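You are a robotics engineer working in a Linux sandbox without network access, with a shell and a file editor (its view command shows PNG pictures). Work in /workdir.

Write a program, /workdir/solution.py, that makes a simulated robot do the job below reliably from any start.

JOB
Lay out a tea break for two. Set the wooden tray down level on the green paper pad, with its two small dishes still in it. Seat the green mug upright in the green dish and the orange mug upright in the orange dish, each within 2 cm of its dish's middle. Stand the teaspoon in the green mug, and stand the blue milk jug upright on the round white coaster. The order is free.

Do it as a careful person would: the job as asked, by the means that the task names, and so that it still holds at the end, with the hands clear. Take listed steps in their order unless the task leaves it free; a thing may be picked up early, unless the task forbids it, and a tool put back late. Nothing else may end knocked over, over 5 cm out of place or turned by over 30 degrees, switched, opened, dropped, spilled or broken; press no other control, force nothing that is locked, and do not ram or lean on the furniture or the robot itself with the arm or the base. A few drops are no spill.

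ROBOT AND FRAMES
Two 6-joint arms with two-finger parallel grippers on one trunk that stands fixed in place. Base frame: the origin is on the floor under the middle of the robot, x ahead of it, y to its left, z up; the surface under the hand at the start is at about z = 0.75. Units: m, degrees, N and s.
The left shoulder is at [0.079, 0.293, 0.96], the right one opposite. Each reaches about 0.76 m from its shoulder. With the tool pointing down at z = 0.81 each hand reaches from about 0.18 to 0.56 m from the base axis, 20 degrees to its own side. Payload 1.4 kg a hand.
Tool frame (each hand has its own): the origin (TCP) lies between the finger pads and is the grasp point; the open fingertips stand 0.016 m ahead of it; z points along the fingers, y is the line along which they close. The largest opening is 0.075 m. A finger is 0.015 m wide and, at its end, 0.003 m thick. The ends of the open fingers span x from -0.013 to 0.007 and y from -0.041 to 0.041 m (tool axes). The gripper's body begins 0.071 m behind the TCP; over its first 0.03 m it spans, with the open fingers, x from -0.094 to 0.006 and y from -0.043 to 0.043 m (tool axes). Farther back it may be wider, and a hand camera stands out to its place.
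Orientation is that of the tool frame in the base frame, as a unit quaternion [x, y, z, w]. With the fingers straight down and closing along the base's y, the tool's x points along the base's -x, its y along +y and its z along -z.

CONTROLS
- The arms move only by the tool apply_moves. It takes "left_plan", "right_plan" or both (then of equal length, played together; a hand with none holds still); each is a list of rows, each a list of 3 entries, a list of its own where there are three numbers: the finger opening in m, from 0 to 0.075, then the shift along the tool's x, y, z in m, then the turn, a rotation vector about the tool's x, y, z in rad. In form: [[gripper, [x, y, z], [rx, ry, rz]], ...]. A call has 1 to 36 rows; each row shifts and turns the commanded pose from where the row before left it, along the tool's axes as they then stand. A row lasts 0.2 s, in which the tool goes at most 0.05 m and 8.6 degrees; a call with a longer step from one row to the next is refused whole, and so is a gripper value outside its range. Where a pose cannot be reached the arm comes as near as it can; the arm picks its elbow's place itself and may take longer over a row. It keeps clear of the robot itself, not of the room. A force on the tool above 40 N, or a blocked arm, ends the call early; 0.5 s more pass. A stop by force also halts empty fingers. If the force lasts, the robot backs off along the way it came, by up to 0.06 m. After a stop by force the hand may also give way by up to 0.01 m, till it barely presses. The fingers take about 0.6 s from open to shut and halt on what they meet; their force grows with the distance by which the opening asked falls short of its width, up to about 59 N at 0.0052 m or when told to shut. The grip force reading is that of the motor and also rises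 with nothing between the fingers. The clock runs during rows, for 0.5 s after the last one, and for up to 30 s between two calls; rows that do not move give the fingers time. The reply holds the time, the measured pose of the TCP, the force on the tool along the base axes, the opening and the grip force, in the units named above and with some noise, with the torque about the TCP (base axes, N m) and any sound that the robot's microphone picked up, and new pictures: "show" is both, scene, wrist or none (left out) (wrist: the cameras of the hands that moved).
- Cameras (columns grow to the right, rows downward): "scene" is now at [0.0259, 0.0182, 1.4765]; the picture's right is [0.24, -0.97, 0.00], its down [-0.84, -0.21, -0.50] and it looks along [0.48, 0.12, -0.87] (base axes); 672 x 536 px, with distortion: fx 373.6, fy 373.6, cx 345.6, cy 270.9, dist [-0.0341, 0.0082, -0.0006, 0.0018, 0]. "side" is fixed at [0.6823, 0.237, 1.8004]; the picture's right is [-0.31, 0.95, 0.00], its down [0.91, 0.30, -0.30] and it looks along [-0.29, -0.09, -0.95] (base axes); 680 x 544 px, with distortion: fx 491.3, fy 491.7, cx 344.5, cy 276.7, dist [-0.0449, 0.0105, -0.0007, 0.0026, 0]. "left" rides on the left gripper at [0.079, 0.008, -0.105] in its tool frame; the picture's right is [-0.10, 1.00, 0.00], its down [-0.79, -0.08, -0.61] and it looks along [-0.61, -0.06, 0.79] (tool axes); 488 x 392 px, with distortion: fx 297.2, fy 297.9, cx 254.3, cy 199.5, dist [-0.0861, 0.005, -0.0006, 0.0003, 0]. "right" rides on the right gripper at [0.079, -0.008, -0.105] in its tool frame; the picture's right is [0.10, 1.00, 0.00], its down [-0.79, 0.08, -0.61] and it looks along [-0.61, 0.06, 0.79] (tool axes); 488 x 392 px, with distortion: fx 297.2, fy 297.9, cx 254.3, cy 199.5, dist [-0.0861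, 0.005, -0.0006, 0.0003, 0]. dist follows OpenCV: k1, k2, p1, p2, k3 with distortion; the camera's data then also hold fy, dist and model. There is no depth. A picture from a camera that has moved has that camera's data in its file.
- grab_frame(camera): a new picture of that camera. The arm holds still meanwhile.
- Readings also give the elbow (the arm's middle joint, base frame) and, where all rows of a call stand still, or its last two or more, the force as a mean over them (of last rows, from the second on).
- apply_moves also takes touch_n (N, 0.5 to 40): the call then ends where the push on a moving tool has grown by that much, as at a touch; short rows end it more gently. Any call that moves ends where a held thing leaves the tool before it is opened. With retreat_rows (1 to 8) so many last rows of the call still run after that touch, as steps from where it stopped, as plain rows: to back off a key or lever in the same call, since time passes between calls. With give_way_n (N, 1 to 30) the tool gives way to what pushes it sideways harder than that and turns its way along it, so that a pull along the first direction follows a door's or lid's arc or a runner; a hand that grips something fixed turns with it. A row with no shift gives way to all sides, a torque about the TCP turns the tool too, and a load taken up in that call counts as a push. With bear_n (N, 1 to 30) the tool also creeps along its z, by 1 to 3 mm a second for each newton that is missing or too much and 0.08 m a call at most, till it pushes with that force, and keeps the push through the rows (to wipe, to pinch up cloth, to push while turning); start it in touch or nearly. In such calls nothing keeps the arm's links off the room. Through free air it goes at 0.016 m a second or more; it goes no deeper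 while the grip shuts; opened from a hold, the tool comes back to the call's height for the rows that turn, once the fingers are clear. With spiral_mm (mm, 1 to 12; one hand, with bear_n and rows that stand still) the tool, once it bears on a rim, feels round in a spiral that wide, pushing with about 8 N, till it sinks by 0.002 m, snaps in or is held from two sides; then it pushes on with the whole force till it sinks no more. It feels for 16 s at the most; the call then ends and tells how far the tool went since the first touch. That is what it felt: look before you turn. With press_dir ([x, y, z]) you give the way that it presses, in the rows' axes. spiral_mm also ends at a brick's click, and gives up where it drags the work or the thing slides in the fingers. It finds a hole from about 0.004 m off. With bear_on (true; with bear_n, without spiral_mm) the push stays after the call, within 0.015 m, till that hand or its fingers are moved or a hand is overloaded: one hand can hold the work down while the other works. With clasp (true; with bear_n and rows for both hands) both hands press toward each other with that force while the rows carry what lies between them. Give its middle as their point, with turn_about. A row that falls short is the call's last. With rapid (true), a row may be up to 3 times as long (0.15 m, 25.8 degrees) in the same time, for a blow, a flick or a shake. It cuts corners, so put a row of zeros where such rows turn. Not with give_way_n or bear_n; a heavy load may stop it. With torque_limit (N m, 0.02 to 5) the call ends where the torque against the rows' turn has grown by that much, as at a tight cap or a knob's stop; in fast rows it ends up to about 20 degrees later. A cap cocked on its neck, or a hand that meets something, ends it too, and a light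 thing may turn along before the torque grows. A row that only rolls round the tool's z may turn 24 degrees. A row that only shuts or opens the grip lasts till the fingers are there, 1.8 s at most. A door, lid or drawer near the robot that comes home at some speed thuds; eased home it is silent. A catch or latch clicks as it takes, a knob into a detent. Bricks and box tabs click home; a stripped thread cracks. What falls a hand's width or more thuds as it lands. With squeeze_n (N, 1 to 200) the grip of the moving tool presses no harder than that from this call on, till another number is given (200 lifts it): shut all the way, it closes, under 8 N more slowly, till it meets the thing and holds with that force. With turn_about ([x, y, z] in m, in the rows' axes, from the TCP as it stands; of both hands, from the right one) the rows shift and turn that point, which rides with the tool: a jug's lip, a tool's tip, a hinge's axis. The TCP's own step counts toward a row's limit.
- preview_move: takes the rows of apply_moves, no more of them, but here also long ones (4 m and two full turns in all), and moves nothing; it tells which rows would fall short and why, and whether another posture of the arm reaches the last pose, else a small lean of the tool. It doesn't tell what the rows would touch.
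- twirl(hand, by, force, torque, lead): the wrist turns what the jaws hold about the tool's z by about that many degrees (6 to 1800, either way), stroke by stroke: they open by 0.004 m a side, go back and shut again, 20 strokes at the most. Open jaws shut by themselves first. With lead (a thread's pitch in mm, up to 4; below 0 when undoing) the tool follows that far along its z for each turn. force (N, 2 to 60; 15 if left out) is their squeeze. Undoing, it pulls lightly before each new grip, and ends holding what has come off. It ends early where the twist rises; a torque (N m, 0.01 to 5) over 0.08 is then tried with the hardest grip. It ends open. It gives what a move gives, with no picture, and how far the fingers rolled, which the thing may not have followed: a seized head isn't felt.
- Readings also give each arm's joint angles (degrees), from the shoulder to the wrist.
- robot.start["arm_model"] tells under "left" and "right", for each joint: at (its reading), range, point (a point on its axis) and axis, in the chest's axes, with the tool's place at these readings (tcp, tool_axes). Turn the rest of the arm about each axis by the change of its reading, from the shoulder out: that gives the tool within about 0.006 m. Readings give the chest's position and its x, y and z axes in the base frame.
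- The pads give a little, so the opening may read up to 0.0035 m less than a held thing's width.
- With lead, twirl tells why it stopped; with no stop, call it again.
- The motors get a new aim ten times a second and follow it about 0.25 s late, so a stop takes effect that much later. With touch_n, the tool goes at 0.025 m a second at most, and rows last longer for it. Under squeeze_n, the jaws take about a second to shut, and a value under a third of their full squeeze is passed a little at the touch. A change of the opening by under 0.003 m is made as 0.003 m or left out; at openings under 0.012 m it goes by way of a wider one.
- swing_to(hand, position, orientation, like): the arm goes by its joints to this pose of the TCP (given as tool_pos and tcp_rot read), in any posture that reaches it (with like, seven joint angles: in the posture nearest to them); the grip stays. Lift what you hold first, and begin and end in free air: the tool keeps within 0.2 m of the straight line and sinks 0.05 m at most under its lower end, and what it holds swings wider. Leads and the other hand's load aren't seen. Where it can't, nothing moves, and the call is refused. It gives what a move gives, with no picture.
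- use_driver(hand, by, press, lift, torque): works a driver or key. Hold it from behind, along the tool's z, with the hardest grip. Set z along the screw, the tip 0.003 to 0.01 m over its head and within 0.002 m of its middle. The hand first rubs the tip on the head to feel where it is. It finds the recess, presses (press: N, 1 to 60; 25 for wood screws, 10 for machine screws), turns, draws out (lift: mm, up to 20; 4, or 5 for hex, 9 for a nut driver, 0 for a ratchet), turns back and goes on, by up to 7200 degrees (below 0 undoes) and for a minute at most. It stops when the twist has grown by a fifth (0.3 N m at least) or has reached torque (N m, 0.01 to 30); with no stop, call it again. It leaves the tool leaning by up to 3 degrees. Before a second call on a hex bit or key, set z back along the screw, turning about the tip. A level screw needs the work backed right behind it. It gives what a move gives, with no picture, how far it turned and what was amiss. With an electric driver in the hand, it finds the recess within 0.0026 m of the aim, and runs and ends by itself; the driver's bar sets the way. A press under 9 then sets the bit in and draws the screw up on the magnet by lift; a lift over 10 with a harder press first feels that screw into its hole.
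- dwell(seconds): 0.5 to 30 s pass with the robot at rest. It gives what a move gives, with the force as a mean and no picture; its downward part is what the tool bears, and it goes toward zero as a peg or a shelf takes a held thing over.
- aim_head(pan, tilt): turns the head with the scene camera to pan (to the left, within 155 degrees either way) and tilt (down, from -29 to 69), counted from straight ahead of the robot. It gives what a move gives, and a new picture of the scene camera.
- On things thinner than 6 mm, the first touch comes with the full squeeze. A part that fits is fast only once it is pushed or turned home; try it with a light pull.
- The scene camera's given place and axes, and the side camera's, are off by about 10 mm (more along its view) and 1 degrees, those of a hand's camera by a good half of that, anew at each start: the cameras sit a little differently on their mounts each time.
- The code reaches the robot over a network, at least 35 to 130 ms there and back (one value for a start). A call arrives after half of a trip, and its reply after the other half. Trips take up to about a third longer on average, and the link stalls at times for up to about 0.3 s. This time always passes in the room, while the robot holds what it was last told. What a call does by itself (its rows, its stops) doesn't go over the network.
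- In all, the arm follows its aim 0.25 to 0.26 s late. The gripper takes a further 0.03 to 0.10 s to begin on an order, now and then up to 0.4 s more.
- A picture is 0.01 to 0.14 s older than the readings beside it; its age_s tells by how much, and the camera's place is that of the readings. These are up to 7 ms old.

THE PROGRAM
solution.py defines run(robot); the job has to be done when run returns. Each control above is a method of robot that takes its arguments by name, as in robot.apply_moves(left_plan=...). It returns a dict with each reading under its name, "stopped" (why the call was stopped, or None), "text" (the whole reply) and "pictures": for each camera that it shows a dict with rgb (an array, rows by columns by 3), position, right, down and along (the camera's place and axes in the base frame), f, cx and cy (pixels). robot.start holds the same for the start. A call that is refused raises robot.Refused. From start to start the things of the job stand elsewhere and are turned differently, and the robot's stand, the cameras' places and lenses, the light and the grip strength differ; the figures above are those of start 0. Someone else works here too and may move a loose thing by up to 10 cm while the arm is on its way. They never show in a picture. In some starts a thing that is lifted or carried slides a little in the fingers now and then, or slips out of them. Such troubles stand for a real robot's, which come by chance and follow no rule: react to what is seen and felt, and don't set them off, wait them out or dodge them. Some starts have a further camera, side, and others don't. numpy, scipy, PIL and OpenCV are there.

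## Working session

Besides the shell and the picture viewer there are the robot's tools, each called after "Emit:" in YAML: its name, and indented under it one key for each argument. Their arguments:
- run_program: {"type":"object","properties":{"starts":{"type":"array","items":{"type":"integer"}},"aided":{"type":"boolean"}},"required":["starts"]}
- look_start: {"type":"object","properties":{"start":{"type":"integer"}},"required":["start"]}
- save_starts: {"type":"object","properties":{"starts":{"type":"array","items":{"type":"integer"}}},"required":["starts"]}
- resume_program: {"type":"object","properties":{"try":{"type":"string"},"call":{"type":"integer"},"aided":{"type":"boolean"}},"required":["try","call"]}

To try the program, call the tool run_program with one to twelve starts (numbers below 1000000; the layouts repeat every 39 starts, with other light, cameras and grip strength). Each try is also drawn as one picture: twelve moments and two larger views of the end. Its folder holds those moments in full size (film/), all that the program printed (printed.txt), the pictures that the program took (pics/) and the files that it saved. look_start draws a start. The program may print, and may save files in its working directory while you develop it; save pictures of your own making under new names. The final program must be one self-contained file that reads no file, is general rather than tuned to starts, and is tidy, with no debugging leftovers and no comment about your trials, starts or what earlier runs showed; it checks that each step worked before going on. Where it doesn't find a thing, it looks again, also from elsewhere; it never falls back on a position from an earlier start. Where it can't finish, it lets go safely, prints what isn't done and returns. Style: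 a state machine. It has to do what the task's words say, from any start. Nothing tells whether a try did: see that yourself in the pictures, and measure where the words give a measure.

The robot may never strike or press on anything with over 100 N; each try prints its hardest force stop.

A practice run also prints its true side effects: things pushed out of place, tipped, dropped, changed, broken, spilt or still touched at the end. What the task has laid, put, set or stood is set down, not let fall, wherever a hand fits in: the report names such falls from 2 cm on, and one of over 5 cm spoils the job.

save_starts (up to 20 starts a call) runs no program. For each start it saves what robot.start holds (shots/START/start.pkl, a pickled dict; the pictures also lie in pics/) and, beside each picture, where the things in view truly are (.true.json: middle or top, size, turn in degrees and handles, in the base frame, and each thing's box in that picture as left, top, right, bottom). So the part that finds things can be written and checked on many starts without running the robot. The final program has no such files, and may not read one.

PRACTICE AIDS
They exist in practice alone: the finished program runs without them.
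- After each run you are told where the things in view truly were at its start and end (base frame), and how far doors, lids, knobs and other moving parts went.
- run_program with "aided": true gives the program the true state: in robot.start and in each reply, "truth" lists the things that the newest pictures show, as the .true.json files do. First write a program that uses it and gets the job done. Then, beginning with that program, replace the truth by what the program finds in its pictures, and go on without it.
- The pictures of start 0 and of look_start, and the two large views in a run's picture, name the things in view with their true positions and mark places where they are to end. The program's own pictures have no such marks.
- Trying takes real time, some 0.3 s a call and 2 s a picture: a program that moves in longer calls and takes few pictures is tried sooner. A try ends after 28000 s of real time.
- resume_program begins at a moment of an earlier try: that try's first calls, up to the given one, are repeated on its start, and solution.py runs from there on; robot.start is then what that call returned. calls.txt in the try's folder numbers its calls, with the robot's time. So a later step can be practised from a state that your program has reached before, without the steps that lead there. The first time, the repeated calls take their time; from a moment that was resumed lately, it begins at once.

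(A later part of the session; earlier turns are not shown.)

```bash
cd /workdir; cat prog/a_geometry.py prog/b_things.py
```

```text
"""Lays out a tea break for two.

The program has four layers: geometry, a picture of the scene that is kept up to date from the
cameras (Scene), a planner that picks grasps and paths in it (Planner), and a state machine that
moves one thing at a time and checks each step (TeaBreak).

Poses are 4 x 4 matrices, mostly in batches. Lengths are in metres, angles in degrees.
"""
from collections import Counter
from copy import deepcopy
from dataclasses import dataclass, replace
from itertools import accumulate, chain, product

import cv2
import numpy as np
from scipy.spatial import cKDTree
from scipy.spatial.transform import Rotation

SIDES = ("left", "right")
TABLE = 0.75
OPEN = 0.075


# ---------------------------------------------------------------- geometry

def shift(x=0.0, y=0.0, z=0.0):
    offset = np.stack(np.broadcast_arrays(x, y, z), -1)
    pose = np.tile(np.eye(4), offset.shape[:-1] + (1, 1))
    pose[..., :3, 3] = offset
    return pose


def turn(axis, angle):
    i, j = {"x": (1, 2), "y": (2, 0), "z": (0, 1)}[axis]
    pose = np.tile(np.eye(4), np.shape(angle) + (1, 1))
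    pose[..., i, i] = pose[..., j, j] = np.cos(np.radians(angle))
    pose[..., j, i] = np.sin(np.radians(angle))
    pose[..., i, j] = -pose[..., j, i]
    return pose


def pointing(heading, tilt=0.0, lean=0.0):
    """A tool that points down, tilted towards a heading and leant along its closing line."""
    return turn("z", heading) @ turn("y", 180 - tilt) @ turn("x", lean)


def frame(position, axes):
    pose = shift(*position)
    pose[:3, :3] = axes
    return pose


def nudge(step):
    """The pose for a shift and a rotation vector (radians)."""
    return frame(step[:3], cv2.Rodrigues(np.array(step[3:], float))[0])


def step_between(start, end):
    local = np.linalg.inv(start) @ end
    return np.r_[local[:3, 3], Rotation.from_matrix(local[:3, :3]).as_rotvec()]


def transform(pose, points):
    return np.asarray(points) @ np.swapaxes(pose[..., :3, :3], -1, -2) + pose[..., None, :3, 3]


def distance(a, b):
    return np.linalg.norm(a[..., :3, 3] - b[..., :3, 3], axis=-1)


def tilt_of(pose):
    return np.degrees(np.arccos(np.clip(pose[..., 2, 2], -1, 1)))


def yaw_of(pose):
    return np.degrees(np.arctan2(pose[..., 1, 0], pose[..., 0, 0]))


def levelled(pose, height):
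    return shift(pose[0, 3], pose[1, 3], height) @ turn("z", yaw_of(pose))


def at_height(pose, height):
    return shift(z=height - pose[..., 2, 3]) @ pose


def wrap(angle):
    return (angle + 180) % 360 - 180


def ramp(value, zero, one):
    return np.clip((value - zero) / (one - zero), 0, 1)


def grid(*axes):
    return [values.ravel() for values in np.meshgrid(*axes, indexing="ij")]


# ---------------------------------------------------------------- the arms

ARM_BASE = {"left": (0.06, 0.3, 0.96), "right": (0.06, -0.3, 0.96)}
SHOULDER, UPPER_ARM, FOREARM, WRIST = 0.02, 0.264, (-0.06, 0.0, 0.245), 0.074
FORE, CROOK = np.linalg.norm(FOREARM), np.arctan2(-FOREARM[0], FOREARM[2])
HAND = (0.044, 0.0, 0.1663)
JOINT_MIN = np.array([-140.0, -86.0, 19.0, -87.0, -87.0, -117.0])
JOINT_MAX = np.array([140.0, 116.0, 172.0, 87.0, 87.0, 117.0])


def link_poses(side, joints):
    """The pose of each of the six joints, then that of the tool."""
    offsets = (ARM_BASE[side], (SHOULDER, 0, 0), (0, 0, UPPER_ARM), FOREARM, (0, 0, WRIST), (0, 0, 0))
    poses = [np.eye(4)]
    for offset, axis, angle in zip(offsets, "zyyyxz", np.moveaxis(joints, -1, 0)):
        poses.append(poses[-1] @ shift(*offset) @ turn(axis, angle))
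    return poses[1:] + [poses[-1] @ shift(*HAND)]


def tool_pose(side, joints):
    return link_poses(side, joints)[-1]


def stretch_at(elbow):
    """The distance from shoulder to wrist."""
    return np.sqrt(UPPER_ARM ** 2 + FORE ** 2 + 2 * UPPER_ARM * FORE * np.cos(np.radians(elbow) - CROOK))


def joints_for(side, tool):
    """Joint angles for a tool pose. Out of reach the elbow is past its limit by a degree for each millimetre."""
    wrist = tool[..., :3, 3] - tool[..., :3, :3] @ np.array(HAND) - ARM_BASE[side]
    swing = np.arctan2(wrist[..., 1], wrist[..., 0])
    local = turn("z", -np.degrees(swing)) @ tool
    yaw = -np.arcsin(np.clip(local[..., 1, 2], -1, 1))
    pitch = np.arctan2(local[..., 0, 2], local[..., 2, 2]) % (2 * np.pi)
    roll = np.arctan2(local[..., 1, 0], local[..., 1, 1])
    out = np.hypot(wrist[..., 0], wrist[..., 1]) - SHOULDER - WRIST * np.sin(pitch)
    up = wrist[..., 2] - WRIST * np.cos(pitch)
    stretch = np.minimum(np.hypot(out, up), stretch_at(JOINT_MIN[2]))
    bend = np.arccos(np.clip((stretch ** 2 - UPPER_ARM ** 2 - FORE ** 2) / (2 * UPPER_ARM * FORE), -1, 1))
    shoulder = np.arctan2(out, up) - np.arctan2(FORE * np.sin(bend), UPPER_ARM + FORE * np.cos(bend))
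    elbow = bend + CROOK
    beyond = np.radians(1000 * (np.hypot(out, up) - stretch))
    return np.degrees(np.stack([swing, shoulder, elbow - beyond, pitch - shoulder - elbow, yaw, roll], -1))


def joint_room(joints):
    """Degrees left in the tightest joint, or millimetres of reach if that is less. Below zero is out of reach."""
    reach = 1000 * (stretch_at(JOINT_MIN[2]) - stretch_at(np.maximum(joints[..., 2], JOINT_MIN[2])))
    return np.minimum(np.minimum(joints - JOINT_MIN, JOINT_MAX - joints).min(-1), reach)


def within_limits(joints):
    return np.clip(joints, JOINT_MIN, JOINT_MAX)


def jacobian(side, joints):
    """The step of the tool, along its own axes, for each radian of each joint."""
    *links, tool = link_poses(side, joints)
    columns = []
    for link, axis in zip(links, (2, 1, 1, 1, 0, 2)):
        local = np.linalg.inv(tool) @ link
        columns.append(np.r_[np.cross(local[:3, 3], local[:3, axis]), local[:3, axis]])
    return np.transpose(columns)


# Balls (x, y, z, radius) that cover the hand, in the tool frame, and the links, by their index.
PALM_BALLS = np.array([(x, y, -0.083, 0.013) for x in (-0.082, -0.056, -0.03, -0.005) for y in (-0.031, 0, 0.031)]
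                      + [(-0.044, 0, -0.12, 0.034), (-0.044, 0, -0.166, 0.038),
                         (0.02, 0, -0.12, 0.008), (0.052, 0, -0.118, 0.008), (0.085, 0, -0.113, 0.016)])
FINGER_BALLS = np.array([(0.003, 0.001, 0.014, 0.002), (-0.006, 0.001, 0.014, 0.002), (0.001, 0.003, -0.005, 0.004),
                         (-0.017, 0.003, -0.005, 0.004), (-0.002, 0.007, -0.028, 0.008), (-0.03, 0.007, -0.028, 0.008),
                         (-0.006, 0.012, -0.055, 0.012), (-0.045, 0.012, -0.055, 0.012),
                         (-0.006, 0.013, -0.078, 0.013), (-0.078, 0.013, -0.078, 0.013)])
LINK_BALLS = {2: np.array([(0, 0, 0, 0.05)] + [(-0.06, 0, z, 0.04) for z in (0.06, 0.12, 0.18, 0.245)]),
              3: np.array([(-0.07, 0, 0.074, 0.044), (-0.05, 0, 0.02, 0.035)])}


def finger_balls(gap):
    one = FINGER_BALLS + (0, gap / 2, 0, 0)
    return np.vstack([one, one * (1, -1, 1, 1)])


# ---------------------------------------------------------------- the things

def ring(radius, z, count=40):
    angles = np.arange(count) * 2 * np.pi / count
    return np.c_[radius * np.cos(angles), radius * np.sin(angles), np.full(count, z)]


def lathe(*profile, count=40):
    return np.vstack([ring(radius, z, count) for radius, z in profile])


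def oblong(half_x, half_y, z, count=12):
    corners = np.array([(-1, -1), (1, -1), (1, 1), (-1, 1), (-1, -1)]) * (half_x, half_y)
    flat = np.vstack([np.linspace(a, b, count, endpoint=False) for a, b in zip(corners, corners[1:])])
    return np.c_[flat, np.full(len(flat), z)]


def tube(sections):
    """Convex pieces that join each cross-section to the next."""
    return [np.vstack(pair) for pair in zip(sections, sections[1:])]


def handle_sections(x, z, reach, rise, thick, wide):
    """Cross-sections of a handle that loops round (x, z)."""
    around = np.arange(8) * np.pi / 4
    return np.array([np.c_[x + (reach + thick * np.cos(around)) * np.cos(angle), wide * np.sin(around),
                           z + (rise + thick * np.cos(around)) * np.sin(angle)]
                     for angle in np.radians(np.linspace(-105, 110, 9))])


@dataclass
class Probe:
    """Points of a thing at which a picture must show a paint."""
    paint: str
    points: np.ndarray
    beside: tuple = ()          # sets of points just off the thing, each of which must look different
    facing: np.ndarray = None   # for each point, the side from which it can be seen
    against: str = "table"      # the paint that is expected beside it


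@dataclass
class Shape:
    """A kind of thing. Its origin is at its foot; a handle points along x, the spoon's stem against it."""
    parts: list              # (paint, convex pieces), in the order in which they cover each other
    probes: list
    solids: list             # rounded blocks to keep clear of: x, half length, half width, rounding, bottom, top
    level: int               # things of a higher level stand on those of a lower one
    yaws: range = range(1)   # the turns at which the probes are tried
    weight: float = 0.0
    findable: float = 0.4    # the share of it that must be in sight for it to be found anew


MUG_HEIGHT, MUG_RADIUS, MUG_FLOOR = 0.095, 0.039, 0.008
MUG_HANDLE = (0.0448, 0.057, 0.027, 0.0285)
PAD_HEIGHT, COASTER_HEIGHT, TRAY_FLOOR, DISH_SEAT = 0.007, 0.005, 0.005, 0.0175
TRAY_HALF, PAD_HALF = np.array([0.085, 0.1]), np.array([0.106, 0.1405])
SPOON_TIP, SPOON_END = 0.022, -0.118
STEM_X, STEM_HALF, STEM_Z = np.transpose([(SPOON_END, 0.004, 0.002), (-0.098, 0.0048, 0.008), (-0.073, 0.0035, 0.012),
                                          (-0.043, 0.002, 0.013), (-0.021, 0.002, 0.0105)])
SPOON_UPRIGHT = turn("y", 90) @ shift(-SPOON_TIP, 0, -0.009)   # standing on its tip
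END_FOR_END = shift(z=MUG_HEIGHT) @ turn("x", 180)


def mug_shape(paint):
    body = lathe((0.0328, 0), (0.0373, 0.005), (0.0395, 0.0965))
    wall = lathe((0.034, 0.015), (0.036, 0.045), (0.038, 0.08), count=20)
    mouth = lathe((0.031, 0.095), (0.02, 0.095), count=12)
    return Shape(
        parts=[(paint, [body] + tube(handle_sections(*MUG_HANDLE, 0.0045, 0.007))),
               ("mouth", [ring(0.038, 0.0965)]), ("mouth", [ring(0.032, 0)])],   # the foot is as pale as the inside
        probes=[Probe(paint, wall, facing=wall * (1, 1, 0)), Probe("mouth", mouth, facing=mouth * (0, 0, 1))],
        solids=[(0, 0, 0, MUG_RADIUS, 0, MUG_HEIGHT), (0.055, 0.015, 0, 0.007, 0.025, 0.09)],
        level=3, weight=3.2)


def jug_shape():
    spout = [(-0.038, y, 0.1005) for y in (-0.003, 0.003)]
    body = [lathe((0.0247, 0), (0.0325, 0.02), (0.0371, 0.038), (0.0345, 0.055), (0.0297, 0.074)),
            lathe((0.0297, 0.074), (0.028, 0.085)), np.vstack([lathe((0.028, 0.085), (0.0303, 0.1005)), spout])]
    return Shape(
        parts=[("blue", body + tube(handle_sections(0.04, 0.065, 0.032, 0.027, 0.004, 0.006)))],
        probes=[Probe("blue", lathe((0.019, 0.008), (0.031, 0.038), (0.024, 0.097), count=16))],
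        solids=[(0, 0, 0, 0.037, 0, 0.062), (0, 0, 0, 0.03, 0.062, 0.1), (-0.03, 0.004, 0, 0.005, 0.085, 0.1),
                (0.05, 0.02, 0, 0.006, 0.034, 0.096)],
        level=3, weight=3.0)


def spoon_shape():
    bowl = np.vstack([ring(1, 0.0105) * (SPOON_TIP, 0.0145, 1), ring(1, 0.002) * (0.011, 0.007, 1)])
    stem = tube([np.array([(x, y, z + dz) for y in (-half, half) for dz in (-0.001, 0.001)])
                 for x, half, z in zip(STEM_X, STEM_HALF, STEM_Z)])
    along = np.linspace(SPOON_END + 0.006, -0.03, 20)
    spine = np.c_[along, 0 * along, np.interp(along, STEM_X, STEM_Z)]
    return Shape(
        parts=[("steel", [bowl] + stem)],
        probes=[Probe("steel", ring(0.008, 0.01, 14), [ring(radius, 0.01, 14) for radius in (-0.03, 0.03)]),
                Probe("steel", spine, [spine + (0, y, 0) for y in (-0.013, 0.013)])],
        solids=[(-0.056, 0.056, 0, 0.006, 0, 0.014), (0, 0.007, 0, 0.015, 0, 0.012)],
        level=1, yaws=range(0, 360, 2), weight=0.3, findable=0.55)


def tray_shape():
    out = np.sign(oblong(1, 1, 0)) * (abs(oblong(1, 1, 0)) == 1)
    foot, top = oblong(*TRAY_HALF, 0), oblong(*TRAY_HALF, 0.03)
    return Shape(
        parts=[("wood", [np.vstack([oblong(0.083, 0.099, z) for z in (0, 0.029)])]),
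               ("shade", [oblong(0.079, 0.094, 0.029)])],
        probes=[Probe("wood", foot - 0.003 * out + (0, 0, 0.011), [foot + 0.008 * out], out + (0, 0, 0.2)),
                Probe("wood", top - 0.006 * out - (0, 0, 0.002), [top + 0.007 * out], (0, 0, 0.2) - out)],
        solids=[(0, *TRAY_HALF, 0, 0, 0.03)],
        level=1, yaws=range(-90, 90, 5), weight=4.2)


def dish_shape(paint):
    return Shape(
        parts=[(paint, [ring(0.045, 0.0185)])],
        probes=[Probe(paint, ring(0.035, 0.015), [ring(0.054, 0.018)], against="shade")],
        solids=[(0, 0, 0, 0.036, 0, 0.011), (0, 0, 0, 0.045, 0.011, 0.018)],
        level=2)


def pad_shape():
    return Shape(
        parts=[("paper", [oblong(*PAD_HALF + 0.001, PAD_HEIGHT)])],
        probes=[Probe("paper", ring(0.098, PAD_HEIGHT, 24)),
                Probe("paper", oblong(*PAD_HALF - 0.011, PAD_HEIGHT), [oblong(*PAD_HALF + 0.011, PAD_HEIGHT)])],
        solids=[(0, *PAD_HALF, 0, 0, PAD_HEIGHT)],
        level=0, yaws=range(-90, 90, 4))


def coaster_shape():
    return Shape(
        parts=[("white", [ring(0.047, COASTER_HEIGHT)])],
        probes=[Probe("white", ring(0.04, COASTER_HEIGHT), [ring(0.056, COASTER_HEIGHT)])],
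        solids=[(0, 0, 0, 0.047, 0, COASTER_HEIGHT)],
        level=0)


SHAPES = {"jug": jug_shape(), "green mug": mug_shape("green"), "orange mug": mug_shape("orange"),
          "green dish": dish_shape("mint"), "orange dish": dish_shape("peach"), "tray": tray_shape(),
          "pad": pad_shape(), "coaster": coaster_shape(), "spoon": spoon_shape()}
DISHES = {"green mug": "green dish", "orange mug": "orange dish"}
SUPPORTS = {"tray": "pad", **DISHES, "jug": "coaster", "spoon": "green mug"}   # in the order of the work
VESSELS = ("jug", *DISHES)
PLATE_HALF, PLATE_TOP = (0.15, 0.45), 0.89   # the plate on which the arms stand


def with_contents(name):
    return (name, *DISHES.values()) if name == "tray" else (name,)


def skin_balls(name):
    """Points spread over the outside of a thing, as balls without a radius."""
    points = np.vstack([piece for _, pieces in SHAPES[name].parts for piece in pieces])
    chosen = [points[0]]
    while len(chosen) < 30:
        chosen.append(points[np.linalg.norm(points[:, None] - chosen, axis=2).min(1).argmax()])
    return np.c_[chosen, np.zeros(len(chosen))]


SKINS = {name: skin_balls(name) for name in SHAPES}


def can_faces():
    """Points and normals on the wall, ends and handle of a can that stands in for a toppled vessel."""
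    wall = lathe(*[(0.036, z) for z in (0.012, 0.036, 0.06, 0.084)], count=16)
    ends = lathe((0.022, 0), (0.026, MUG_HEIGHT), count=12)
    loop = np.tile(handle_sections(*MUG_HANDLE, 0, 0)[1:-1, 0], (2, 1))
    return ((wall, wall * (1, 1, 0) / 0.036), (ends, np.sign(ends - MUG_HEIGHT / 2) * (0, 0, 1)),
            (loop, np.repeat([(0, 1, 0), (0, -1, 0)], len(loop) // 2, 0)))


def finger_pieces(gap):
    sections = [np.array([(x, y, z) for x in (0.0054, back) for y in (0, thick)]) + (0, gap / 2 + 0.0004, 0)
                for z, back, thick in ((0.016, -0.008, 0.003), (-0.009, -0.024, 0.0067), (-0.03, -0.038, 0.0156),
                                       (-0.05, -0.052, 0.0243), (-0.071, -0.066, 0.0233))]
    return [piece * (1, side, 1) for piece in tube(sections) for side in (1, -1)]


def palm_pieces(gap):
    blocks = ((-0.029, 0, 0.041, gap / 2 + 0.03, -0.065), (-0.046, 0.005, 0.044, 0.065, -0.068))
    return [np.vstack([oblong(half_x, half_y, z) + (x, y, 0) for z in (-0.1, front)])
            for x, y, half_x, half_y, front in blocks]


def arm_pieces(side, joints, gap):
    """Convex pieces that amply cover an arm as seen from afar."""
    links = link_poses(side, joints)
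    corners = np.transpose(grid(*[(-1, 1)] * 3))
    foot, upper_arm = (np.array([(0, 0, z, 0.05) for z in ends]) for ends in ((-0.05, 0), (0, UPPER_ARM)))
    groups = [(links[0], foot), (links[1], upper_arm), (links[2], LINK_BALLS[2]), (links[3], LINK_BALLS[3])]
    groups += [(links[-1], balls) for balls in (PALM_BALLS[:-3], PALM_BALLS[-3:], *np.split(finger_balls(gap), 2))]
    return [transform(pose, (balls[:, None, :3] + corners * (0.012 + 0.7 * balls[:, None, 3:])).reshape(-1, 3))
            for pose, balls in groups]
```

```bash
cd /workdir; sed -n 1,340p prog/c_scene.py
```

```text
# ---------------------------------------------------------------- seeing

# Each paint as log red over green, log blue over green and log brightness, all relative to the table top.
PAINTS = {"table": (0, 0, 0), "paper": (-0.42, -0.03, -0.14), "green": (-0.62, -0.4, -0.8),
          "orange": (0.54, -0.8, -0.8), "mint": (-0.48, -0.1, -0.28), "peach": (0.34, -0.15, -0.35),
          "blue": (-0.62, 0.87, -1.0), "white": (-0.09, 0.34, 0.19), "wood": (0.12, 0, -0.2),
          "mouth": (-0.05, 0.26, -0.3), "steel": (-0.02, 0.3, -0.4), "dark": (-0.08, 0.3, -1.5),
          "shade": (0.2, 0.05, -0.85)}
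FOUND, IN_SIGHT = 0.6, 0.3   # the least match, and the least share in sight, at which a thing counts as seen
OUTLINED = 0.45              # the share of its outline that must lie on edges to bear that out


def contrast_axis(paint, behind):
    """Weights that turn the difference between two paints into 1, trusting hue more than brightness."""
    change = np.subtract(paint, behind)
    weighted = change * (1, 0.6, 0.15)
    return weighted / np.maximum((weighted * change).sum(-1, keepdims=True), 1e-3)


def backdrops(layers):
    """The colour behind a thing that stands on the bare table, or before each of the layers."""
    return np.array([PAINTS["table"]] + [PAINTS[paint or "table"] for _, paint, _ in layers])


def log_colours(rgb):
    red, green, blue = np.moveaxis(np.log(rgb.astype(np.float32) + 6), 2, 0)
    return np.dstack([red - green - 0.09, blue - green + 0.35, green - 5.3])


def colour_cast(picture):
    """By how much the hue of the table top in a picture is off. Overexposed parts of it tell nothing."""
    rgb = picture["rgb"][::4, ::4]
    colour = log_colours(rgb)
    table = (abs(colour) < (0.16, 0.12, 0.5)).all(2)
    telling = table & (rgb.max(2) < 252)
    if telling.mean() < 0.05:
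        return np.zeros(3)
    return np.median(colour[telling], 0) * (1, 1, 0) * telling.sum() / table.sum()


class View:
    """A picture, with maps of how well each pixel suits each paint."""

    def __init__(self, picture, cast=0):
        self.rgb = picture["rgb"].astype(np.float32)
        self.size = np.array(self.rgb.shape[1::-1])
        self.focal = np.array([picture["f"], picture.get("fy", picture["f"])])
        self.centre = np.array([picture["cx"], picture["cy"]])
        self.distortion = picture.get("dist", np.zeros(5))
        axes = Rotation.from_matrix(np.transpose([picture[key] for key in ("right", "down", "along")]))
        self.given_pose = frame(picture["position"], axes.as_matrix())
        self.colour = log_colours(cv2.GaussianBlur(self.rgb, (0, 0), 0.7)) - np.float32(cast)
        u, v, light = np.moveaxis(self.colour, 2, 0)
        greenish, reddish = ramp(u, -0.15, -0.3) * ramp(v, 0.4, 0.25), ramp(u, 0.14, 0.24)
        grey = ramp(v, 0.08, 0.18) * ramp(abs(u + 0.04), 0.24, 0.16)
        woody = ramp(u, -0.08, 0) * ramp(u, 0.5, 0.38)
        self.maps = {"paper": greenish, "mint": greenish, "green": ramp(u + 0.15 * v, -0.1, -0.22) * ramp(v, 0.2, 0.1),
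                     "peach": reddish * ramp(u - 0.8 * v + 0.3 * light, -0.05, 0.1), "orange": reddish,
                     "blue": ramp(v - u, 0.6, 0.9) * ramp(v, 0.35, 0.5), "white": grey * ramp(light, -0.7, -0.4),
                     "mouth": grey * ramp(light, -2.2, -1.7), "steel": ramp(v, -0.15, -0.05) * ramp(abs(u), 0.3, 0.2),
                     "wood": woody, "shade": woody, "dark": ramp(light, -0.4, -0.8),
                     "table": ramp(abs(u), 0.16, 0.12) * ramp(v, 0.11, 0.08) * ramp(light, -0.8, -0.6)}

    def pixels(self, points):
        x, y = np.moveaxis(points[..., :2] / np.maximum(points[..., 2:], 1e-3), -1, 0)
        k1, k2, p1, p2 = self.distortion[:4]
        r2 = np.minimum(x * x + y * y, 2.0)
        k = 1 + k1 * r2 + k2 * r2 * r2
        return np.stack([x * k + 2 * p1 * x * y + p2 * (r2 + 2 * x * x),
                         y * k + 2 * p2 * x * y + p1 * (r2 + 2 * y * y)], -1) * self.focal + self.centre

    def inside(self, pixels, border=1):
        return ((pixels > border) & (pixels < self.size - 1 - border)).all(-1)

    def sample(self, image, pixels):
        return cv2.remap(image, pixels.astype(np.float32), None, cv2.INTER_LINEAR, borderMode=cv2.BORDER_REPLICATE)

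    def match(self, probes, poses, hidden):
        """For poses in the camera's frame: how well the probes suit the picture, and the share of them in sight."""
        scores, shares = [], []
        for probe in probes:
            points = transform(poses, probe.points)
            pixels = self.pixels(points)
            weight = np.ones(points.shape[:2])
            if probe.facing is not None:
                facing = probe.facing @ np.swapaxes(poses[:, :3, :3], 1, 2)
                cosine = -(facing * points).sum(2) / np.linalg.norm(facing, axis=2) / np.linalg.norm(points, axis=2)
                weight = ramp(cosine, 0.03, 0.2)
            seen = weight * self.inside(pixels) * (points[..., 2] > 0.03) * (self.sample(hidden, pixels) == 0)
            suits = self.sample(self.maps[probe.paint], pixels)
            for beside in (self.pixels(transform(poses, others)) for others in probe.beside):
                seen *= self.inside(beside) * (self.sample(hidden, beside) == 0)
                change = self.sample(self.colour, pixels) - self.sample(self.colour, beside)
                contrast = change @ contrast_axis(PAINTS[probe.paint], PAINTS[probe.against])
                suits = np.minimum(suits, ramp(contrast, 0.05, 0.35))
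            scores.append(((seen * suits).sum(1) + FOUND) / (seen.sum(1) + 1))
            shares.append(seen.sum(1) / np.maximum(weight.sum(1), 1e-6))
        return (np.min(scores, 0) + np.mean(scores, 0)) / 2, np.mean(shares, 0)

    def ranking(self, probes, poses, hidden):
        """The indices of the poses, from the best match down. A match counts for less if little of it is in sight."""
        parts = [part for part in np.array_split(poses, 1 + len(poses) // 4000) if len(part)]
        results = [self.match(probes, part, hidden) for part in parts]
        return np.argsort(np.concatenate([[]] + [(0.3 - score) * np.sqrt(share) for score, share in results]))

    def coverage(self, poses, *gains):
        """For poses of a can in the camera's frame: the sum of one map over each of its faces."""
        total = 0
        for (points, normals), gain in zip(can_faces(), gains):
            points, normals = transform(poses, points), normals @ np.swapaxes(poses[:, :3, :3], 1, 2)
            area, pixels = -(normals * points).sum(2) / np.linalg.norm(points, axis=2), self.pixels(points)
            total += (area.clip(0) * self.inside(pixels) * (points[..., 2] > 0.03) * self.sample(gain, pixels)).sum(1)
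        return total

    @staticmethod
    def outlines(pieces):
        """The corners of each convex piece's outline, in the camera's frame."""
        for piece in pieces:
            piece = piece[piece[:, 2] > 0.02]
            flat = (piece[:, :2] / piece[:, 2:]).astype(np.float32)
            if len(piece) > 2 and (flat.min(0) < 1.5).all() and (flat.max(0) > -1.5).all():
                corners = cv2.convexHull(flat, returnPoints=False)[:, 0]
                yield piece[np.r_[corners, corners[0]]]

    def draw(self, layers):
        """For layers (owner, paint, pieces) from back to front: the number of the one that each pixel shows."""
        index = np.zeros(self.rgb.shape[:2], np.uint8)
        for number, (_, _, pieces) in enumerate(layers, 1):
            for corners in self.outlines(pieces):
                eighths = np.round(np.clip(self.pixels(corners), -3000, 3000) * 8).astype(np.int32)
                cv2.fillPoly(index, [eighths], number, shift=3)
        return index

    def trace(self, layers, spacing=4):
        """Samples the outlines that stay in sight: their layer, the layer behind, the point and its normal."""
        samples = [np.zeros((0, 6))]
        for number, (_, paint, pieces) in enumerate(layers, 1):
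            for corners in self.outlines(pieces if paint else ()):
                sides = np.diff(np.clip(self.pixels(corners), -3000, 3000), axis=0)
                lengths = np.hypot(*sides.T) + 1e-9
                ends = np.r_[0, np.cumsum(lengths)]
                way = np.arange(spacing / 2, ends[-1], spacing)
                k = np.searchsorted(ends, way) - 1
                share = ((way - ends[k]) / lengths[k])[:, None]
                share = share * corners[k, 2:] / (share * corners[k, 2:] + (1 - share) * corners[k + 1, 2:])
                samples.append(np.c_[np.full(len(k), number), corners[k] + (corners[k + 1] - corners[k]) * share,
                                     sides[k, ::-1] * (1, -1) / lengths[k, None]])
        samples = np.vstack(samples)
        samples = samples[self.inside(self.pixels(samples[:, 1:4]), 5)]
        layer, points, normals = samples[:, 0].astype(int), samples[:, 1:4], samples[:, 4:]
        index, pixels = self.draw(layers), self.pixels(points)
        deep, within, behind, far = (index[tuple(np.round(pixels + off * normals).astype(int).T[::-1])]
                                     for off in (-3, -1, 2.5, 4.5))
        free = (within == layer) & (deep <= layer) & (behind < layer) & (far < layer)
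        return layer[free], behind[free], points[free], normals[free]

    def edges(self, paint, behind, points, normals, reach):
        """Looks across one outline for a paint's edge: how many pixels out it lies, and how sure that is."""
        pixels = self.pixels(points)

        def across(image, offsets):
            return self.sample(image, pixels[:, None] + normals[:, None] * offsets[..., None])

        wide = np.arange(-reach - 4, reach + 5.0)[None]
        level = (across(self.colour, wide) * contrast_axis(PAINTS[paint], behind)[:, None]).sum(2)
        step = cv2.filter2D(level, -1, np.array([[0.2, 0.4, 0.4, 0, -0.4, -0.4, -0.2]]))
        suits = across(self.maps[paint], wide)
        peak = (step[:, 4:-4] >= step[:, 3:-5]) & (step[:, 4:-4] >= step[:, 5:-3])
        sure = peak * ramp(step[:, 4:-4], 0.05, 0.55) * np.maximum(suits[:, 3:-5], suits[:, 2:-6])
        offsets, rows, expected, slack = wide[0, 4:-4], np.arange(len(pixels)), 0, reach
        if reach > 5:   # the whole outline votes on where it has shifted to
            shifts = np.transpose(grid(*[np.linspace(-reach, reach, 25)] * 2))
            shifts = shifts[np.hypot(*shifts.T) <= reach]
            slack = 2 + reach / 8
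            widened = cv2.dilate(sure, np.ones((1, 1 + 2 * int(slack / 2)), np.uint8))
            votes = widened[rows, np.round(shifts @ normals.T).astype(int) + reach].sum(1)
            expected = normals @ shifts[np.argmax(votes * (1 - 0.3 * (shifts ** 2).sum(1) / reach ** 2)), :, None]
        nearness = np.exp(-0.7 * ((offsets - expected) / slack) ** 2) * np.ones_like(sure)
        best = np.argmax(sure * nearness, 1)
        fine = offsets[best, None] + np.arange(-3, 3.1, 0.5)
        strip = across(self.rgb, fine)
        slope = -(np.diff(strip, axis=1) * (strip[:, :3].mean(1) - strip[:, -3:].mean(1))[:, None]).sum(2)
        slope = np.maximum(slope, 0) ** 2 + 1e-6
        sure = sure[rows, best] * (nearness[rows, best] > 0.1)
        return (slope * (fine[:, 1:] - 0.25)).sum(1) / slope.sum(1), sure * (sure > 0.2)


def changed_share(before, after):
    """How much of the disc in a square patch shows colours that were nowhere near there before."""
    after = after - np.median(after - before, (0, 1))
    near = np.ones((5, 5), np.uint8)
    excess = np.maximum(after - cv2.dilate(before, near), cv2.erode(before, near) - after)
    disc = cv2.getStructuringElement(cv2.MORPH_ELLIPSE, before.shape[:2]) > 0
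    return (excess.max(2) > 0.07)[disc].mean()


def spread(shifts, turns):
    """Standard deviations of a step, from millimetres and degrees."""
    return np.r_[np.broadcast_to(shifts, 3) / 1000, np.radians(np.broadcast_to(turns, 3))]


CAMERA_ERROR, MOUNT_ERROR = spread((8, 8, 14), 0.9), spread((3, 3, 6), 0.5)
JOINT_ERROR, FLEX = np.radians((0.8, 0.6, 0.6, 2.0, 2.0, 3.0)), spread(1.5, 0.7)
STANDING, IN_HAND = spread((12, 12, 0.5), (0.3, 0.3, 12)), spread((4, 1, 7), (2, 3, 2))
SET_DOWN, LEANING, LYING = spread((4, 4, 1.5), (1.5, 1.5, 4)), spread(10, 12), spread((10, 3, 10), (2, 10, 8))
DRIFT, SLIDE = spread((1, 1, 0.1), (0.05, 0.05, 1)), spread((1.5, 0.3, 2), (0.7, 1, 0.7))


class Scene:
    """Where things, hands and cameras truly are: a tree of poses, each with a Kalman filtered correction.

    A hand's pose is its reading, corrected for constant errors of the joints and for a flex that
    changes with the posture. Every picture is fitted with all of these at once.
    """

    def __init__(self, start):
        nodes = [*SHAPES, *SIDES, *(side + " joints" for side in SIDES),
                 *(name + " camera" for name in (*SIDES, "scene", "side"))]
        self.slot = {node: slice(6 * i, 6 * i + 6) for i, node in enumerate(nodes)}
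        self.mean, self.covariance = np.zeros(6 * len(nodes)), np.eye(6 * len(nodes))
        self.parent, self.base, self.lever, self.joints, self.gap = {}, {}, {}, {}, {}
        self.missing = set(SHAPES)
        self.refuted = {name: [] for name in SHAPES}   # where a hand has looked for it in vain
        self.unsteady = set()                          # vessels that may lean or lie
        self.set_down = set()                          # things that still stand as a hand left them
        self.bare_table = np.zeros((0, 2), np.float32)
        self.empty_mouth = None
        self.casts = {camera: [colour_cast(picture)] for camera, picture in start["pictures"].items()}
        for side in SIDES:
            self.reset(side + " joints", None, np.eye(4), JOINT_ERROR)
            self.reset(side, side + " joints", np.eye(4), FLEX)
        self.read(start)
        for side in SIDES:
            mount = np.linalg.inv(self.reading(side)) @ View(start["pictures"][side]).given_pose
            self.reset(side + " camera", side, mount, MOUNT_ERROR)
        for camera in ("scene", "side"):
            self.reset(camera + " camera", None, np.eye(4), CAMERA_ERROR)

    def reset(self, node, parent, pose, deviation):
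        slot = self.slot[node]
        self.parent[node], self.base[node], self.mean[slot] = parent, pose, 0
        self.covariance[slot], self.covariance[:, slot] = 0, 0
        self.loosen(node, deviation)

    def loosen(self, node, deviation):
        """Adds to the doubt about a pose. For a held thing the deviations go along and about the axes of the tool."""
        steps = np.diag(deviation)
        if node in SHAPES and self.parent[node] in SIDES:
            axes, fingers = np.split(np.linalg.inv(self.base[node])[:3], [3], axis=1)
            steps = np.block([[axes, np.cross(fingers, axes, axis=0)], [0 * axes, axes]]) @ steps
        self.covariance[self.slot[node], self.slot[node]] += steps @ steps.T

    def read(self, reply):
        for side in SIDES:
            reading = frame(reply[side + "_tool_pos"], Rotation.from_quat(reply[side + "_tcp_rot"]).as_matrix())
            joints = joints_for(side, reading)
            kept = np.exp(-np.linalg.norm(joints - self.joints.get(side, joints)) / 80)
            slot = self.slot[side]
            self.mean[slot] *= kept
            self.covariance[slot] *= kept
            self.covariance[:, slot] *= kept
            self.loosen(side, FLEX * np.sqrt(1 - kept ** 2))
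            self.base[side + " joints"], self.lever[side + " joints"] = reading, jacobian(side, joints)
            self.joints[side], self.gap[side] = joints, reply[side + "_finger_gap"]

    def reading(self, side):
        return self.base[side + " joints"]

    def joint_readings(self, side, tools):
        """What the joints read when a hand truly has these poses, or is as near to them as it can come."""
        errors = np.degrees(self.mean[self.slot[side + " joints"]])
        return within_limits(joints_for(side, tools @ np.linalg.inv(self.local(side))) - errors)

    def local(self, node):
        correction = self.mean[self.slot[node]]
        if node in self.lever:
            side = node.split()[0]
            return tool_pose(side, self.joints[side] + np.degrees(correction))
        return self.base[node] @ nudge(correction)

    def pose(self, node):
        return self.pose(self.parent[node]) @ self.local(node) if self.parent[node] else self.local(node)

    def seen_from(self, camera, poses):
        return np.linalg.inv(self.pose(camera + " camera")) @ poses

    def lineage(self, node):
        return [node] + self.lineage(self.parent[node]) if node else []

    def known(self):
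        return [name for name in SHAPES if name in self.base]

    def held(self, name):
        return any(node in SIDES for node in self.lineage(name))

    def in_hand(self, name):
        return self.local(name)

    def attach(self, name, side, pose):
        self.reset(name, side, pose, IN_HAND)
        for names in (self.missing, self.unsteady, self.set_down):
            names.discard(name)

    def detach(self, name, height):
        self.put(name, levelled(self.pose(name), height), SET_DOWN)
        self.set_down.add(name)

    def spoon_in_mug(self):
        return self.parent.get("spoon") == "green mug"

    def centre_in_hand(self, name):
        return transform(self.in_hand(name), SKINS[name][:, :3]).mean(0)

    def lose(self, name):
        """Notes that a thing has left the hand and has come to rest somewhere below."""
        pose = self.pose(name)
        if name == "spoon" and np.hypot(*(pose - self.pose("green mug"))[:2, 3]) < MUG_RADIUS:
            self.reset(name, "green mug", shift(z=MUG_FLOOR) @ SPOON_UPRIGHT, SET_DOWN)
        else:
            self.put(name, levelled(pose, self.floor_under(name, *pose[:2, 3])))
        self.missing |= set(with_contents(name))
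        self.unsteady |= {name} & set(VESSELS)

    def put(self, name, pose, deviation=STANDING):
        carrier = "tray" if name in DISHES.values() and "tray" in self.base else None
        self.reset(name, carrier, np.linalg.inv(self.pose(carrier)) @ pose if carrier else pose, deviation)

    def move(self, name, pose):
        """Puts a thing where it has been found, and leaves its contents where they are."""
        contents = {dish: self.pose(dish) for dish in with_contents(name)[1:] if dish in self.base}
        for thing, place in {name: pose, **contents}.items():
            toppled = LYING if tilt_of(place) > 80 else LEANING
            self.put(thing, place, toppled if thing in self.unsteady else STANDING)
        self.set_down.discard(name)

    def floor_under(self, name, x, y):
        """The height at which a thing would stand at these places."""
        floor = np.full(np.shape(x), TABLE + TRAY_FLOOR * (name in DISHES.values()))
        for support, half, rise in (("pad", PAD_HALF, PAD_HEIGHT), ("coaster", 0.035, COASTER_HEIGHT),
                                    ("tray", TRAY_HALF, TRAY_FLOOR), ("green dish", 0.025, DISH_SEAT),
```

```bash
cd /workdir; sed -n 341,660p prog/c_scene.py
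```

```text
                                    ("orange dish", 0.025, DISH_SEAT)):
            if support in self.base and SHAPES[support].level < SHAPES[name].level:
                pose = self.pose(support)
                over = (abs((np.stack([x, y], -1) - pose[:2, 3]) @ pose[:2, :2]) < half).all(-1)
                floor = np.where(over, np.maximum(floor, pose[2, 3] + rise), floor)
        return floor

    def layers(self, camera, names):
        """What the camera should see, back to front. Layers without a paint only hide others."""
        eye = self.pose(camera + " camera")
        into = np.linalg.inv(eye)

        def order(name):
            above_all = self.held(name) and name != "spoon"
            return above_all, SHAPES[name].level, -np.hypot(*(self.pose(name) - eye)[:2, 3])

        def end_in_view(mug, height):
            return ((np.linalg.inv(self.pose(mug)) @ eye)[2, 3] - height) * np.sign(height - MUG_HEIGHT / 2) > 0.01

        def layer(owner, paint, pose, pieces):
            return owner, paint, [transform(into @ pose, piece) for piece in pieces]

        layers = [layer(name, paint, self.pose(name), pieces)
                  for name in sorted(names, key=order) for paint, pieces in SHAPES[name].parts
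                  if paint != "mouth" or end_in_view(name, pieces[0][0, 2])]
        layers.append(layer("plate", None, np.eye(4), [oblong(*PLATE_HALF, PLATE_TOP)]))
        for side, gap in self.gap.items():
            if side == camera:
                empty = gap > 0.02 and side not in [self.parent[name] for name in self.known()]
                layers.append(layer(side, "dark" if empty else None, self.pose(side), finger_pieces(gap)))
                layers.append(layer(side, None, self.pose(side), palm_pieces(gap)))
            else:
                layers.append(layer(side, None, np.eye(4), arm_pieces(side, self.joints[side], gap)))
        return layers

    def sensitivity(self, view, camera, owner, points, normals):
        """How far outline points move along their normals, in pixels, with each entry of the state."""
        across = normals * view.focal / points[:, 2:]
        push = np.c_[across, -(across * points[:, :2]).sum(1) / points[:, 2]]
        rows = np.zeros((len(points), len(self.mean)))
        for sign, leaf in ((1, owner), (-1, camera + " camera")):
            for node in self.lineage(leaf):
                pose = self.seen_from(camera, self.pose(node))
                local = np.c_[push @ pose[:3, :3], np.cross(points - pose[:3, 3], push) @ pose[:3, :3]]
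                rows[:, self.slot[node]] += sign * local @ self.lever.get(node, np.eye(6))
        return rows

    def stem_end(self, view, camera, names):
        """The end of the spoon's stem as one more edge, if it shows clearly; little else fixes it lengthwise."""
        y, x = np.meshgrid(np.linspace(-0.008, 0.008, 33), SPOON_END - np.arange(-60, 45) * 0.0005)
        points = transform(self.seen_from(camera, self.pose("spoon")), np.dstack([x, y, np.interp(x, STEM_X, STEM_Z)]))
        pixels = view.pixels(points)
        if not view.inside(pixels).all() or view.sample(self.hidden_from(view, camera, "spoon", names), pixels).any():
            return []
        strip = view.sample(view.colour, pixels)
        beside = np.linspace(strip[:, :2].mean(1), strip[:, -2:].mean(1), 33, axis=1)
        steel = ramp(np.sort(np.linalg.norm((strip - beside) * (1, 1, 0.2), axis=2))[:, -5], 0.06, 0.16)
        end = np.argmax(np.cumsum(steel - 0.5))
        if not 10 < end < len(steel) - 10 or steel[:end].mean() < 0.7 or steel[end + 6:end + 30].max() > 0.5:
            return []
        expected, outward = pixels[60, 16], pixels[61, 16] - pixels[59, 16]
        outward /= np.hypot(*outward)
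        rows = self.sensitivity(view, camera, "spoon", points[60, 16, None], outward[None])
        return [(rows, [(pixels[end, 16] - expected) @ outward], [3], [60])]

    def fit(self, view, camera, names):
        """Moves the estimate until the outlines lie on the picture's edges. Returns the new covariance."""
        prior, information = self.mean.copy(), np.linalg.inv(self.covariance)
        total = information
        for narrowing in (1, 0.6, 0.3, 0.15, 0, 0):
            layers = self.layers(camera, names)
            layer, behind, points, normals = view.trace(layers)
            found = []
            for number in np.unique(layer):
                (owner, paint, _), own = layers[number - 1], layer == number
                rows = self.sensitivity(view, camera, owner, points[own], normals[own])
                doubt = np.sqrt(((rows @ self.covariance) * rows).sum(1).max())
                reach = max(3, int(narrowing * min(4 + 2.5 * doubt, 50)))
                offsets, sure = view.edges(paint, backdrops(layers)[behind[own]], points[own], normals[own], reach)
                found.append((rows, offsets, sure / max(2, own.sum() / 15), np.full(own.sum(), reach)))
            if "spoon" in names and camera in SIDES and narrowing < 0.5:
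                found += self.stem_end(view, camera, names)
            if not found:
                break
            rows, offsets, weights, reaches = map(np.concatenate, zip(*found))
            step = np.zeros(len(prior))
            for tolerance in (1, 0.5, 0.3, 0.2):
                trust = weights / (1 + ((offsets - rows @ step) / np.maximum(tolerance * reaches, 1.2)) ** 2) ** 2
                total = information + rows.T @ (rows * trust[:, None])
                step = np.linalg.solve(total, rows.T @ (trust * offsets) - information @ (self.mean - prior))
            self.mean = self.mean + step
        return np.linalg.inv(total)

    def note_table(self, view, camera):
        """Adds the large stretches of bare table top that a picture shows, as points a centimetre apart."""
        x, y = np.meshgrid(np.arange(-0.2, 1.3, 0.01), np.arange(-1, 1, 0.01))
        spots = transform(self.seen_from(camera, shift(z=TABLE)), np.dstack([x, y, 0 * x]))
        pixels = view.pixels(spots)
        bare = view.inside(pixels) & (spots[..., 2] > 0.1) & (view.sample(view.maps["table"], pixels) > 0.5)
        bare = cv2.morphologyEx(bare.astype(np.uint8), cv2.MORPH_OPEN, np.ones((3, 3), np.uint8))
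        stretch = cv2.connectedComponents(bare)[1]
        large = (bare > 0) & (np.bincount(stretch.ravel())[stretch] > 300)
        self.bare_table = np.unique(np.vstack([self.bare_table, np.c_[x[large], y[large]]]).astype(np.float32), axis=0)

    def table_margin(self, poses):
        """How far poses lie within the outline of all the table top that has been seen."""
        if len(self.bare_table) < 3:
            return np.full(len(poses), np.inf)
        outline = cv2.convexHull(self.bare_table)[:, 0]
        sides = np.roll(outline, -1, 0) - outline
        inward = sides[:, ::-1] * (-1, 1) / np.hypot(*sides.T)[:, None]
        return (poses[:, :2, 3] @ inward.T - (outline * inward).sum(1)).min(1)

    def is_bare(self, poses, radius):
        """Whether the table top has been seen bare all round poses."""
        seen = cKDTree(self.bare_table).query_ball_point(poses[:, :2, 3], radius, return_length=True)
        return seen > 0.93 * np.pi * (radius / 0.01) ** 2

    def hidden_from(self, view, camera, name, others):
        """The pixels in which the robot or other things may cover a thing."""
        covering = [other for other in others if other != name and {name, other} != set(DISHES.values())
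                    and SHAPES[other].level >= SHAPES[name].level]
        return view.draw(self.layers(camera, covering)).clip(0, 1)

    def likely_spots(self, camera, name, others):
        """Upright poses, on the table within the arms' reach, at which a thing is to be sought."""
        x, y = grid(np.arange(0.05, 0.96, 0.005), np.arange(-0.75, 0.75, 0.005))
        poses = shift(x, y, self.floor_under(name, x, y))
        eye = self.pose(camera + " camera")
        likely = (np.hypot(x - 0.06, abs(y) - 0.3) < 0.88) & (self.table_margin(poses) > -0.02)
        likely &= distance(poses, eye) < 2.8 * (eye[2, 3] - TABLE)
        for other in others:
            if {name, other} <= set(with_contents("tray")):
                likely &= distance(poses, self.pose(other)) < (0.08 if "tray" in (name, other) else 0.15)
        if camera not in SIDES:
            likely &= sum(distance(poses, place) < 0.04 for place in self.refuted[name]) < 2
        return poses[likely]

    def candidates(self, view, camera, name, others):
        """A few poses at which the colours suit a standing thing best."""
        if name == "tray" and camera in SIDES and not set(DISHES.values()) & set(others):
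            return
        shape = SHAPES[name]
        hidden, poses = self.hidden_from(view, camera, name, others), self.likely_spots(camera, name, others)
        if name != "tray" and len(shape.yaws) > 1:   # the first probe is round, and narrows the places down
            poses = poses[view.ranking(shape.probes[:1], self.seen_from(camera, poses), hidden)[:300]]
        poses = (poses[:, None] @ turn("z", np.array(shape.yaws))).reshape(-1, 4, 4)
        poses = poses[view.ranking(shape.probes, self.seen_from(camera, poses), hidden)]
        for _ in range(3):
            if len(poses):
                score, share = view.match(shape.probes, self.seen_from(camera, poses[:1]), hidden)
                if score[0] > FOUND and share[0] > shape.findable:
                    yield poses[0]
                poses = poses[distance(poses, poses[0]) > 0.05]

    def toppled_candidates(self, view, camera, name, others):
        """For each of several ways to lean or lie, the pose in which a vessel covers the most of its paint."""
        wall = self.paint_gain(view, camera, name, others)
        ends = (view.maps["mouth"] - 0.3) * (wall != 0) if name in DISHES else wall
        spots = self.likely_spots(camera, name, others)[::3]
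        if not len(spots):
            return
        near = spots[distance(spots, spots[view.coverage(self.seen_from(camera, spots), wall).argmax()]) < 0.07]
        for tilt, roll in ((20, 0), (40, 0), (65, 0), (89, 65), (89, -65)):   # lying, it rests on its handle
            middle = 0.038 * np.sin(np.radians(tilt)) + MUG_HEIGHT / 2 * np.cos(np.radians(tilt))
            attitudes = turn("z", np.arange(0, 360, 12)) @ turn("y", tilt) @ turn("z", roll) @ shift(z=-MUG_HEIGHT / 2)
            poses = (near[:, None] @ shift(z=middle) @ attitudes).reshape(-1, 4, 4)
            scores = view.coverage(self.seen_from(camera, poses), wall, ends, wall * (roll != 0))
            if scores.max() > 5:
                yield poses[scores.argmax()]
                if roll:
                    yield poses[scores.argmax()] @ END_FOR_END

    def search(self, view, camera, name, others):
        """The candidate that its outline bears out best, or None. Tray and dishes bear out each other."""
        poses = list(self.candidates(view, camera, name, others))
        if name in DISHES.values():
            return poses[0] if poses else None
        if name == "tray" and poses:   # its walls have several edges side by side
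            poses = poses[0] @ shift([0, -0.015, 0.015, 0, 0], [0, 0, 0, -0.015, 0.015])
        if name in self.unsteady:
            poses += self.toppled_candidates(view, camera, name, others)
        best, best_share = None, -1 if name == "tray" else OUTLINED - 0.05
        for pose in poses:
            trial = deepcopy(self)
            trial.move(name, pose)
            trial.fit(view, camera, [*others, name])
            if name in VESSELS:
                handle = turn("z", trial.handle_turn(view, camera, name, others))
                pose = pose @ handle
                trial.move(name, trial.pose(name) @ handle)
                trial.fit(view, camera, [*others, name])
            share = trial.outline_share(view, camera, name, others)
            if name in self.unsteady & set(self.base):   # a vessel that topples keeps its foot near where it was
                share -= 0.1 * (distance(pose @ END_FOR_END, self.pose(name)) < distance(pose, self.pose(name)))
            if share > best_share:
                best, best_share = pose, share + 0.05
        return best

    def paint_gain(self, view, camera, name, others):
        """For each pixel: above zero if a vessel's paint stands out there, below if not, zero where it is hidden."""
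        paint = SHAPES[name].parts[0][0]
        below = self.layers(camera, [other for other in others if other not in VESSELS])
        behind = backdrops(below)[view.draw(below)]
        level = ((view.colour - behind) * contrast_axis(PAINTS[paint], behind)).sum(2)
        near_paint = cv2.dilate(view.maps[paint], np.ones((5, 5), np.uint8))
        return (ramp(level, 0.1, 0.5) * near_paint - 0.3) * (self.hidden_from(view, camera, name, others) == 0)

    def handle_turn(self, view, camera, name, others):
        """By how much a vessel must be turned for its handle to lie where the picture shows one."""
        (paint, pieces), gain = SHAPES[name].parts[0], self.paint_gain(view, camera, name, others)
        pose, angles = self.seen_from(camera, self.pose(name)), np.arange(0, 360, 10)
        masks = (view.draw([(name, paint, [transform(turned, piece) for piece in pieces])])
                 for turned in pose @ turn("z", angles))
        areas = np.array([gain[mask > 0].sum() for mask in masks]) * (pose[2, 3] / view.focal[0]) ** 2
        settled = np.degrees(np.sqrt(self.covariance[self.slot[name], self.slot[name]][5, 5])) < 8
        return angles[np.argmax(areas + (2e-4 if settled else 3e-5) * (angles == 0))]

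    def outline_share(self, view, camera, name, others):
        """How much of a thing's outline, as far as it is in sight, lies on an edge of its paint."""
        layers = self.layers(camera, {name, *others})
        layer, behind, points, normals = view.trace(layers)
        hits = []
        for number in np.unique(layer):
            (owner, paint, _), own = layers[number - 1], layer == number
            if owner == name:
                offsets, sure = view.edges(paint, backdrops(layers)[behind[own]], points[own], normals[own], 5)
                hits.extend((sure > 0.3) & (abs(offsets) < 1.3 + 0.001 * view.focal[0] / points[own, 2]))
        return sum(hits) / (len(hits) + 5)

    def judge(self, view, camera, name, others):
        """True if the picture shows the thing in its place, False if it is not there, None if there is no telling."""
        if any(self.judge(view, camera, dish, others) for dish in with_contents(name)[1:] if dish in others):
            return True
        for mug in self.known():
            if DISHES.get(mug) == name and not self.held(mug) and distance(self.pose(mug), self.pose(name)) < 0.03:
                covered = mug in others and self.judge(view, camera, mug, others)
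                return True if covered else None
        score, share = view.match(SHAPES[name].probes, self.seen_from(camera, self.pose(name)[None]),
                                  self.hidden_from(view, camera, name, others))
        if share[0] < IN_SIGHT:
            return None
        return bool(score[0] > FOUND or self.outline_share(view, camera, name, others) > OUTLINED)

    def sees_spoon_in_mug(self, view):
        """Compares the green mug's mouth in a picture of the head camera with how it looked while empty."""
        x, y = np.meshgrid(*[np.linspace(-0.03, 0.03, 41)] * 2)
        pose = self.seen_from("scene", shift(*self.pose("green mug")[:3, 3]))
        mouth = view.sample(view.colour, view.pixels(transform(pose, np.dstack([x, y, np.full_like(x, MUG_HEIGHT)]))))
        if not self.spoon_in_mug() or self.empty_mouth is None:
            self.empty_mouth = mouth
        return changed_share(self.empty_mouth, mouth) > 0.03

    def observe(self, picture, camera, wanted=()):
        """Updates the estimate from a picture, and searches it for wanted things that are not where they were.

        Returns the names of the things that it shows.
        """
        self.casts[camera].append(colour_cast(picture))
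        view = View(picture, np.median(self.casts[camera], 0))
        if camera not in SIDES:
            self.base[camera + " camera"] = view.given_pose
            self.note_table(view, camera)
        for name in self.known():
            self.loosen(name, SLIDE if self.parent[name] in SIDES else DRIFT)
        wanted = [name for name in SHAPES if name in wanted and not (name in self.base and self.held(name))]
        # Pictures show too little of the spoon to follow it while it is in a hand or in the mug.
        names = [name for name in self.known()
                 if name not in self.missing and not (name == "spoon" and self.parent[name])]
        prior = self.mean.copy()

        def refit():
            self.mean = prior.copy()
            return self.fit(view, camera, names)

        def move(name, pose):
            self.move(name, pose)
            for thing in with_contents(name):
                prior[self.slot[thing]] = 0

        covariance = refit()
        gone = [name for name in names if self.judge(view, camera, name, names) is False]
        if gone:
            names = [name for name in names if name not in gone]
            if camera in SIDES:
                for name in set(gone) & set(wanted):
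                    self.refuted[name].append(self.pose(name))
            covariance = refit()
        in_mug = set()
        if camera == "scene" and "spoon" in wanted and "green mug" in names and self.sees_spoon_in_mug(view):
            in_mug.add("spoon")
        sought = [name for name in wanted if name not in names and name not in in_mug]
        for name in sought:
            pose = self.search(view, camera, name, names)
            if pose is not None:
                move(name, pose)
                names.append(name)
        if set(sought) & set(names):
            covariance = refit()
        for name in set(wanted) & set(names) & set(VESSELS) - self.set_down:
            angle = self.handle_turn(view, camera, name, names)
            if angle:
                move(name, self.pose(name) @ turn("z", angle))
                covariance = refit()
        self.covariance = covariance
        shown = in_mug | {name for name in names if self.judge(view, camera, name, names)}
        self.missing = (self.missing | set(sought)) - shown
        if camera in SIDES:
            self.refuted.update({name: [] for name in shown})
        return shown
```

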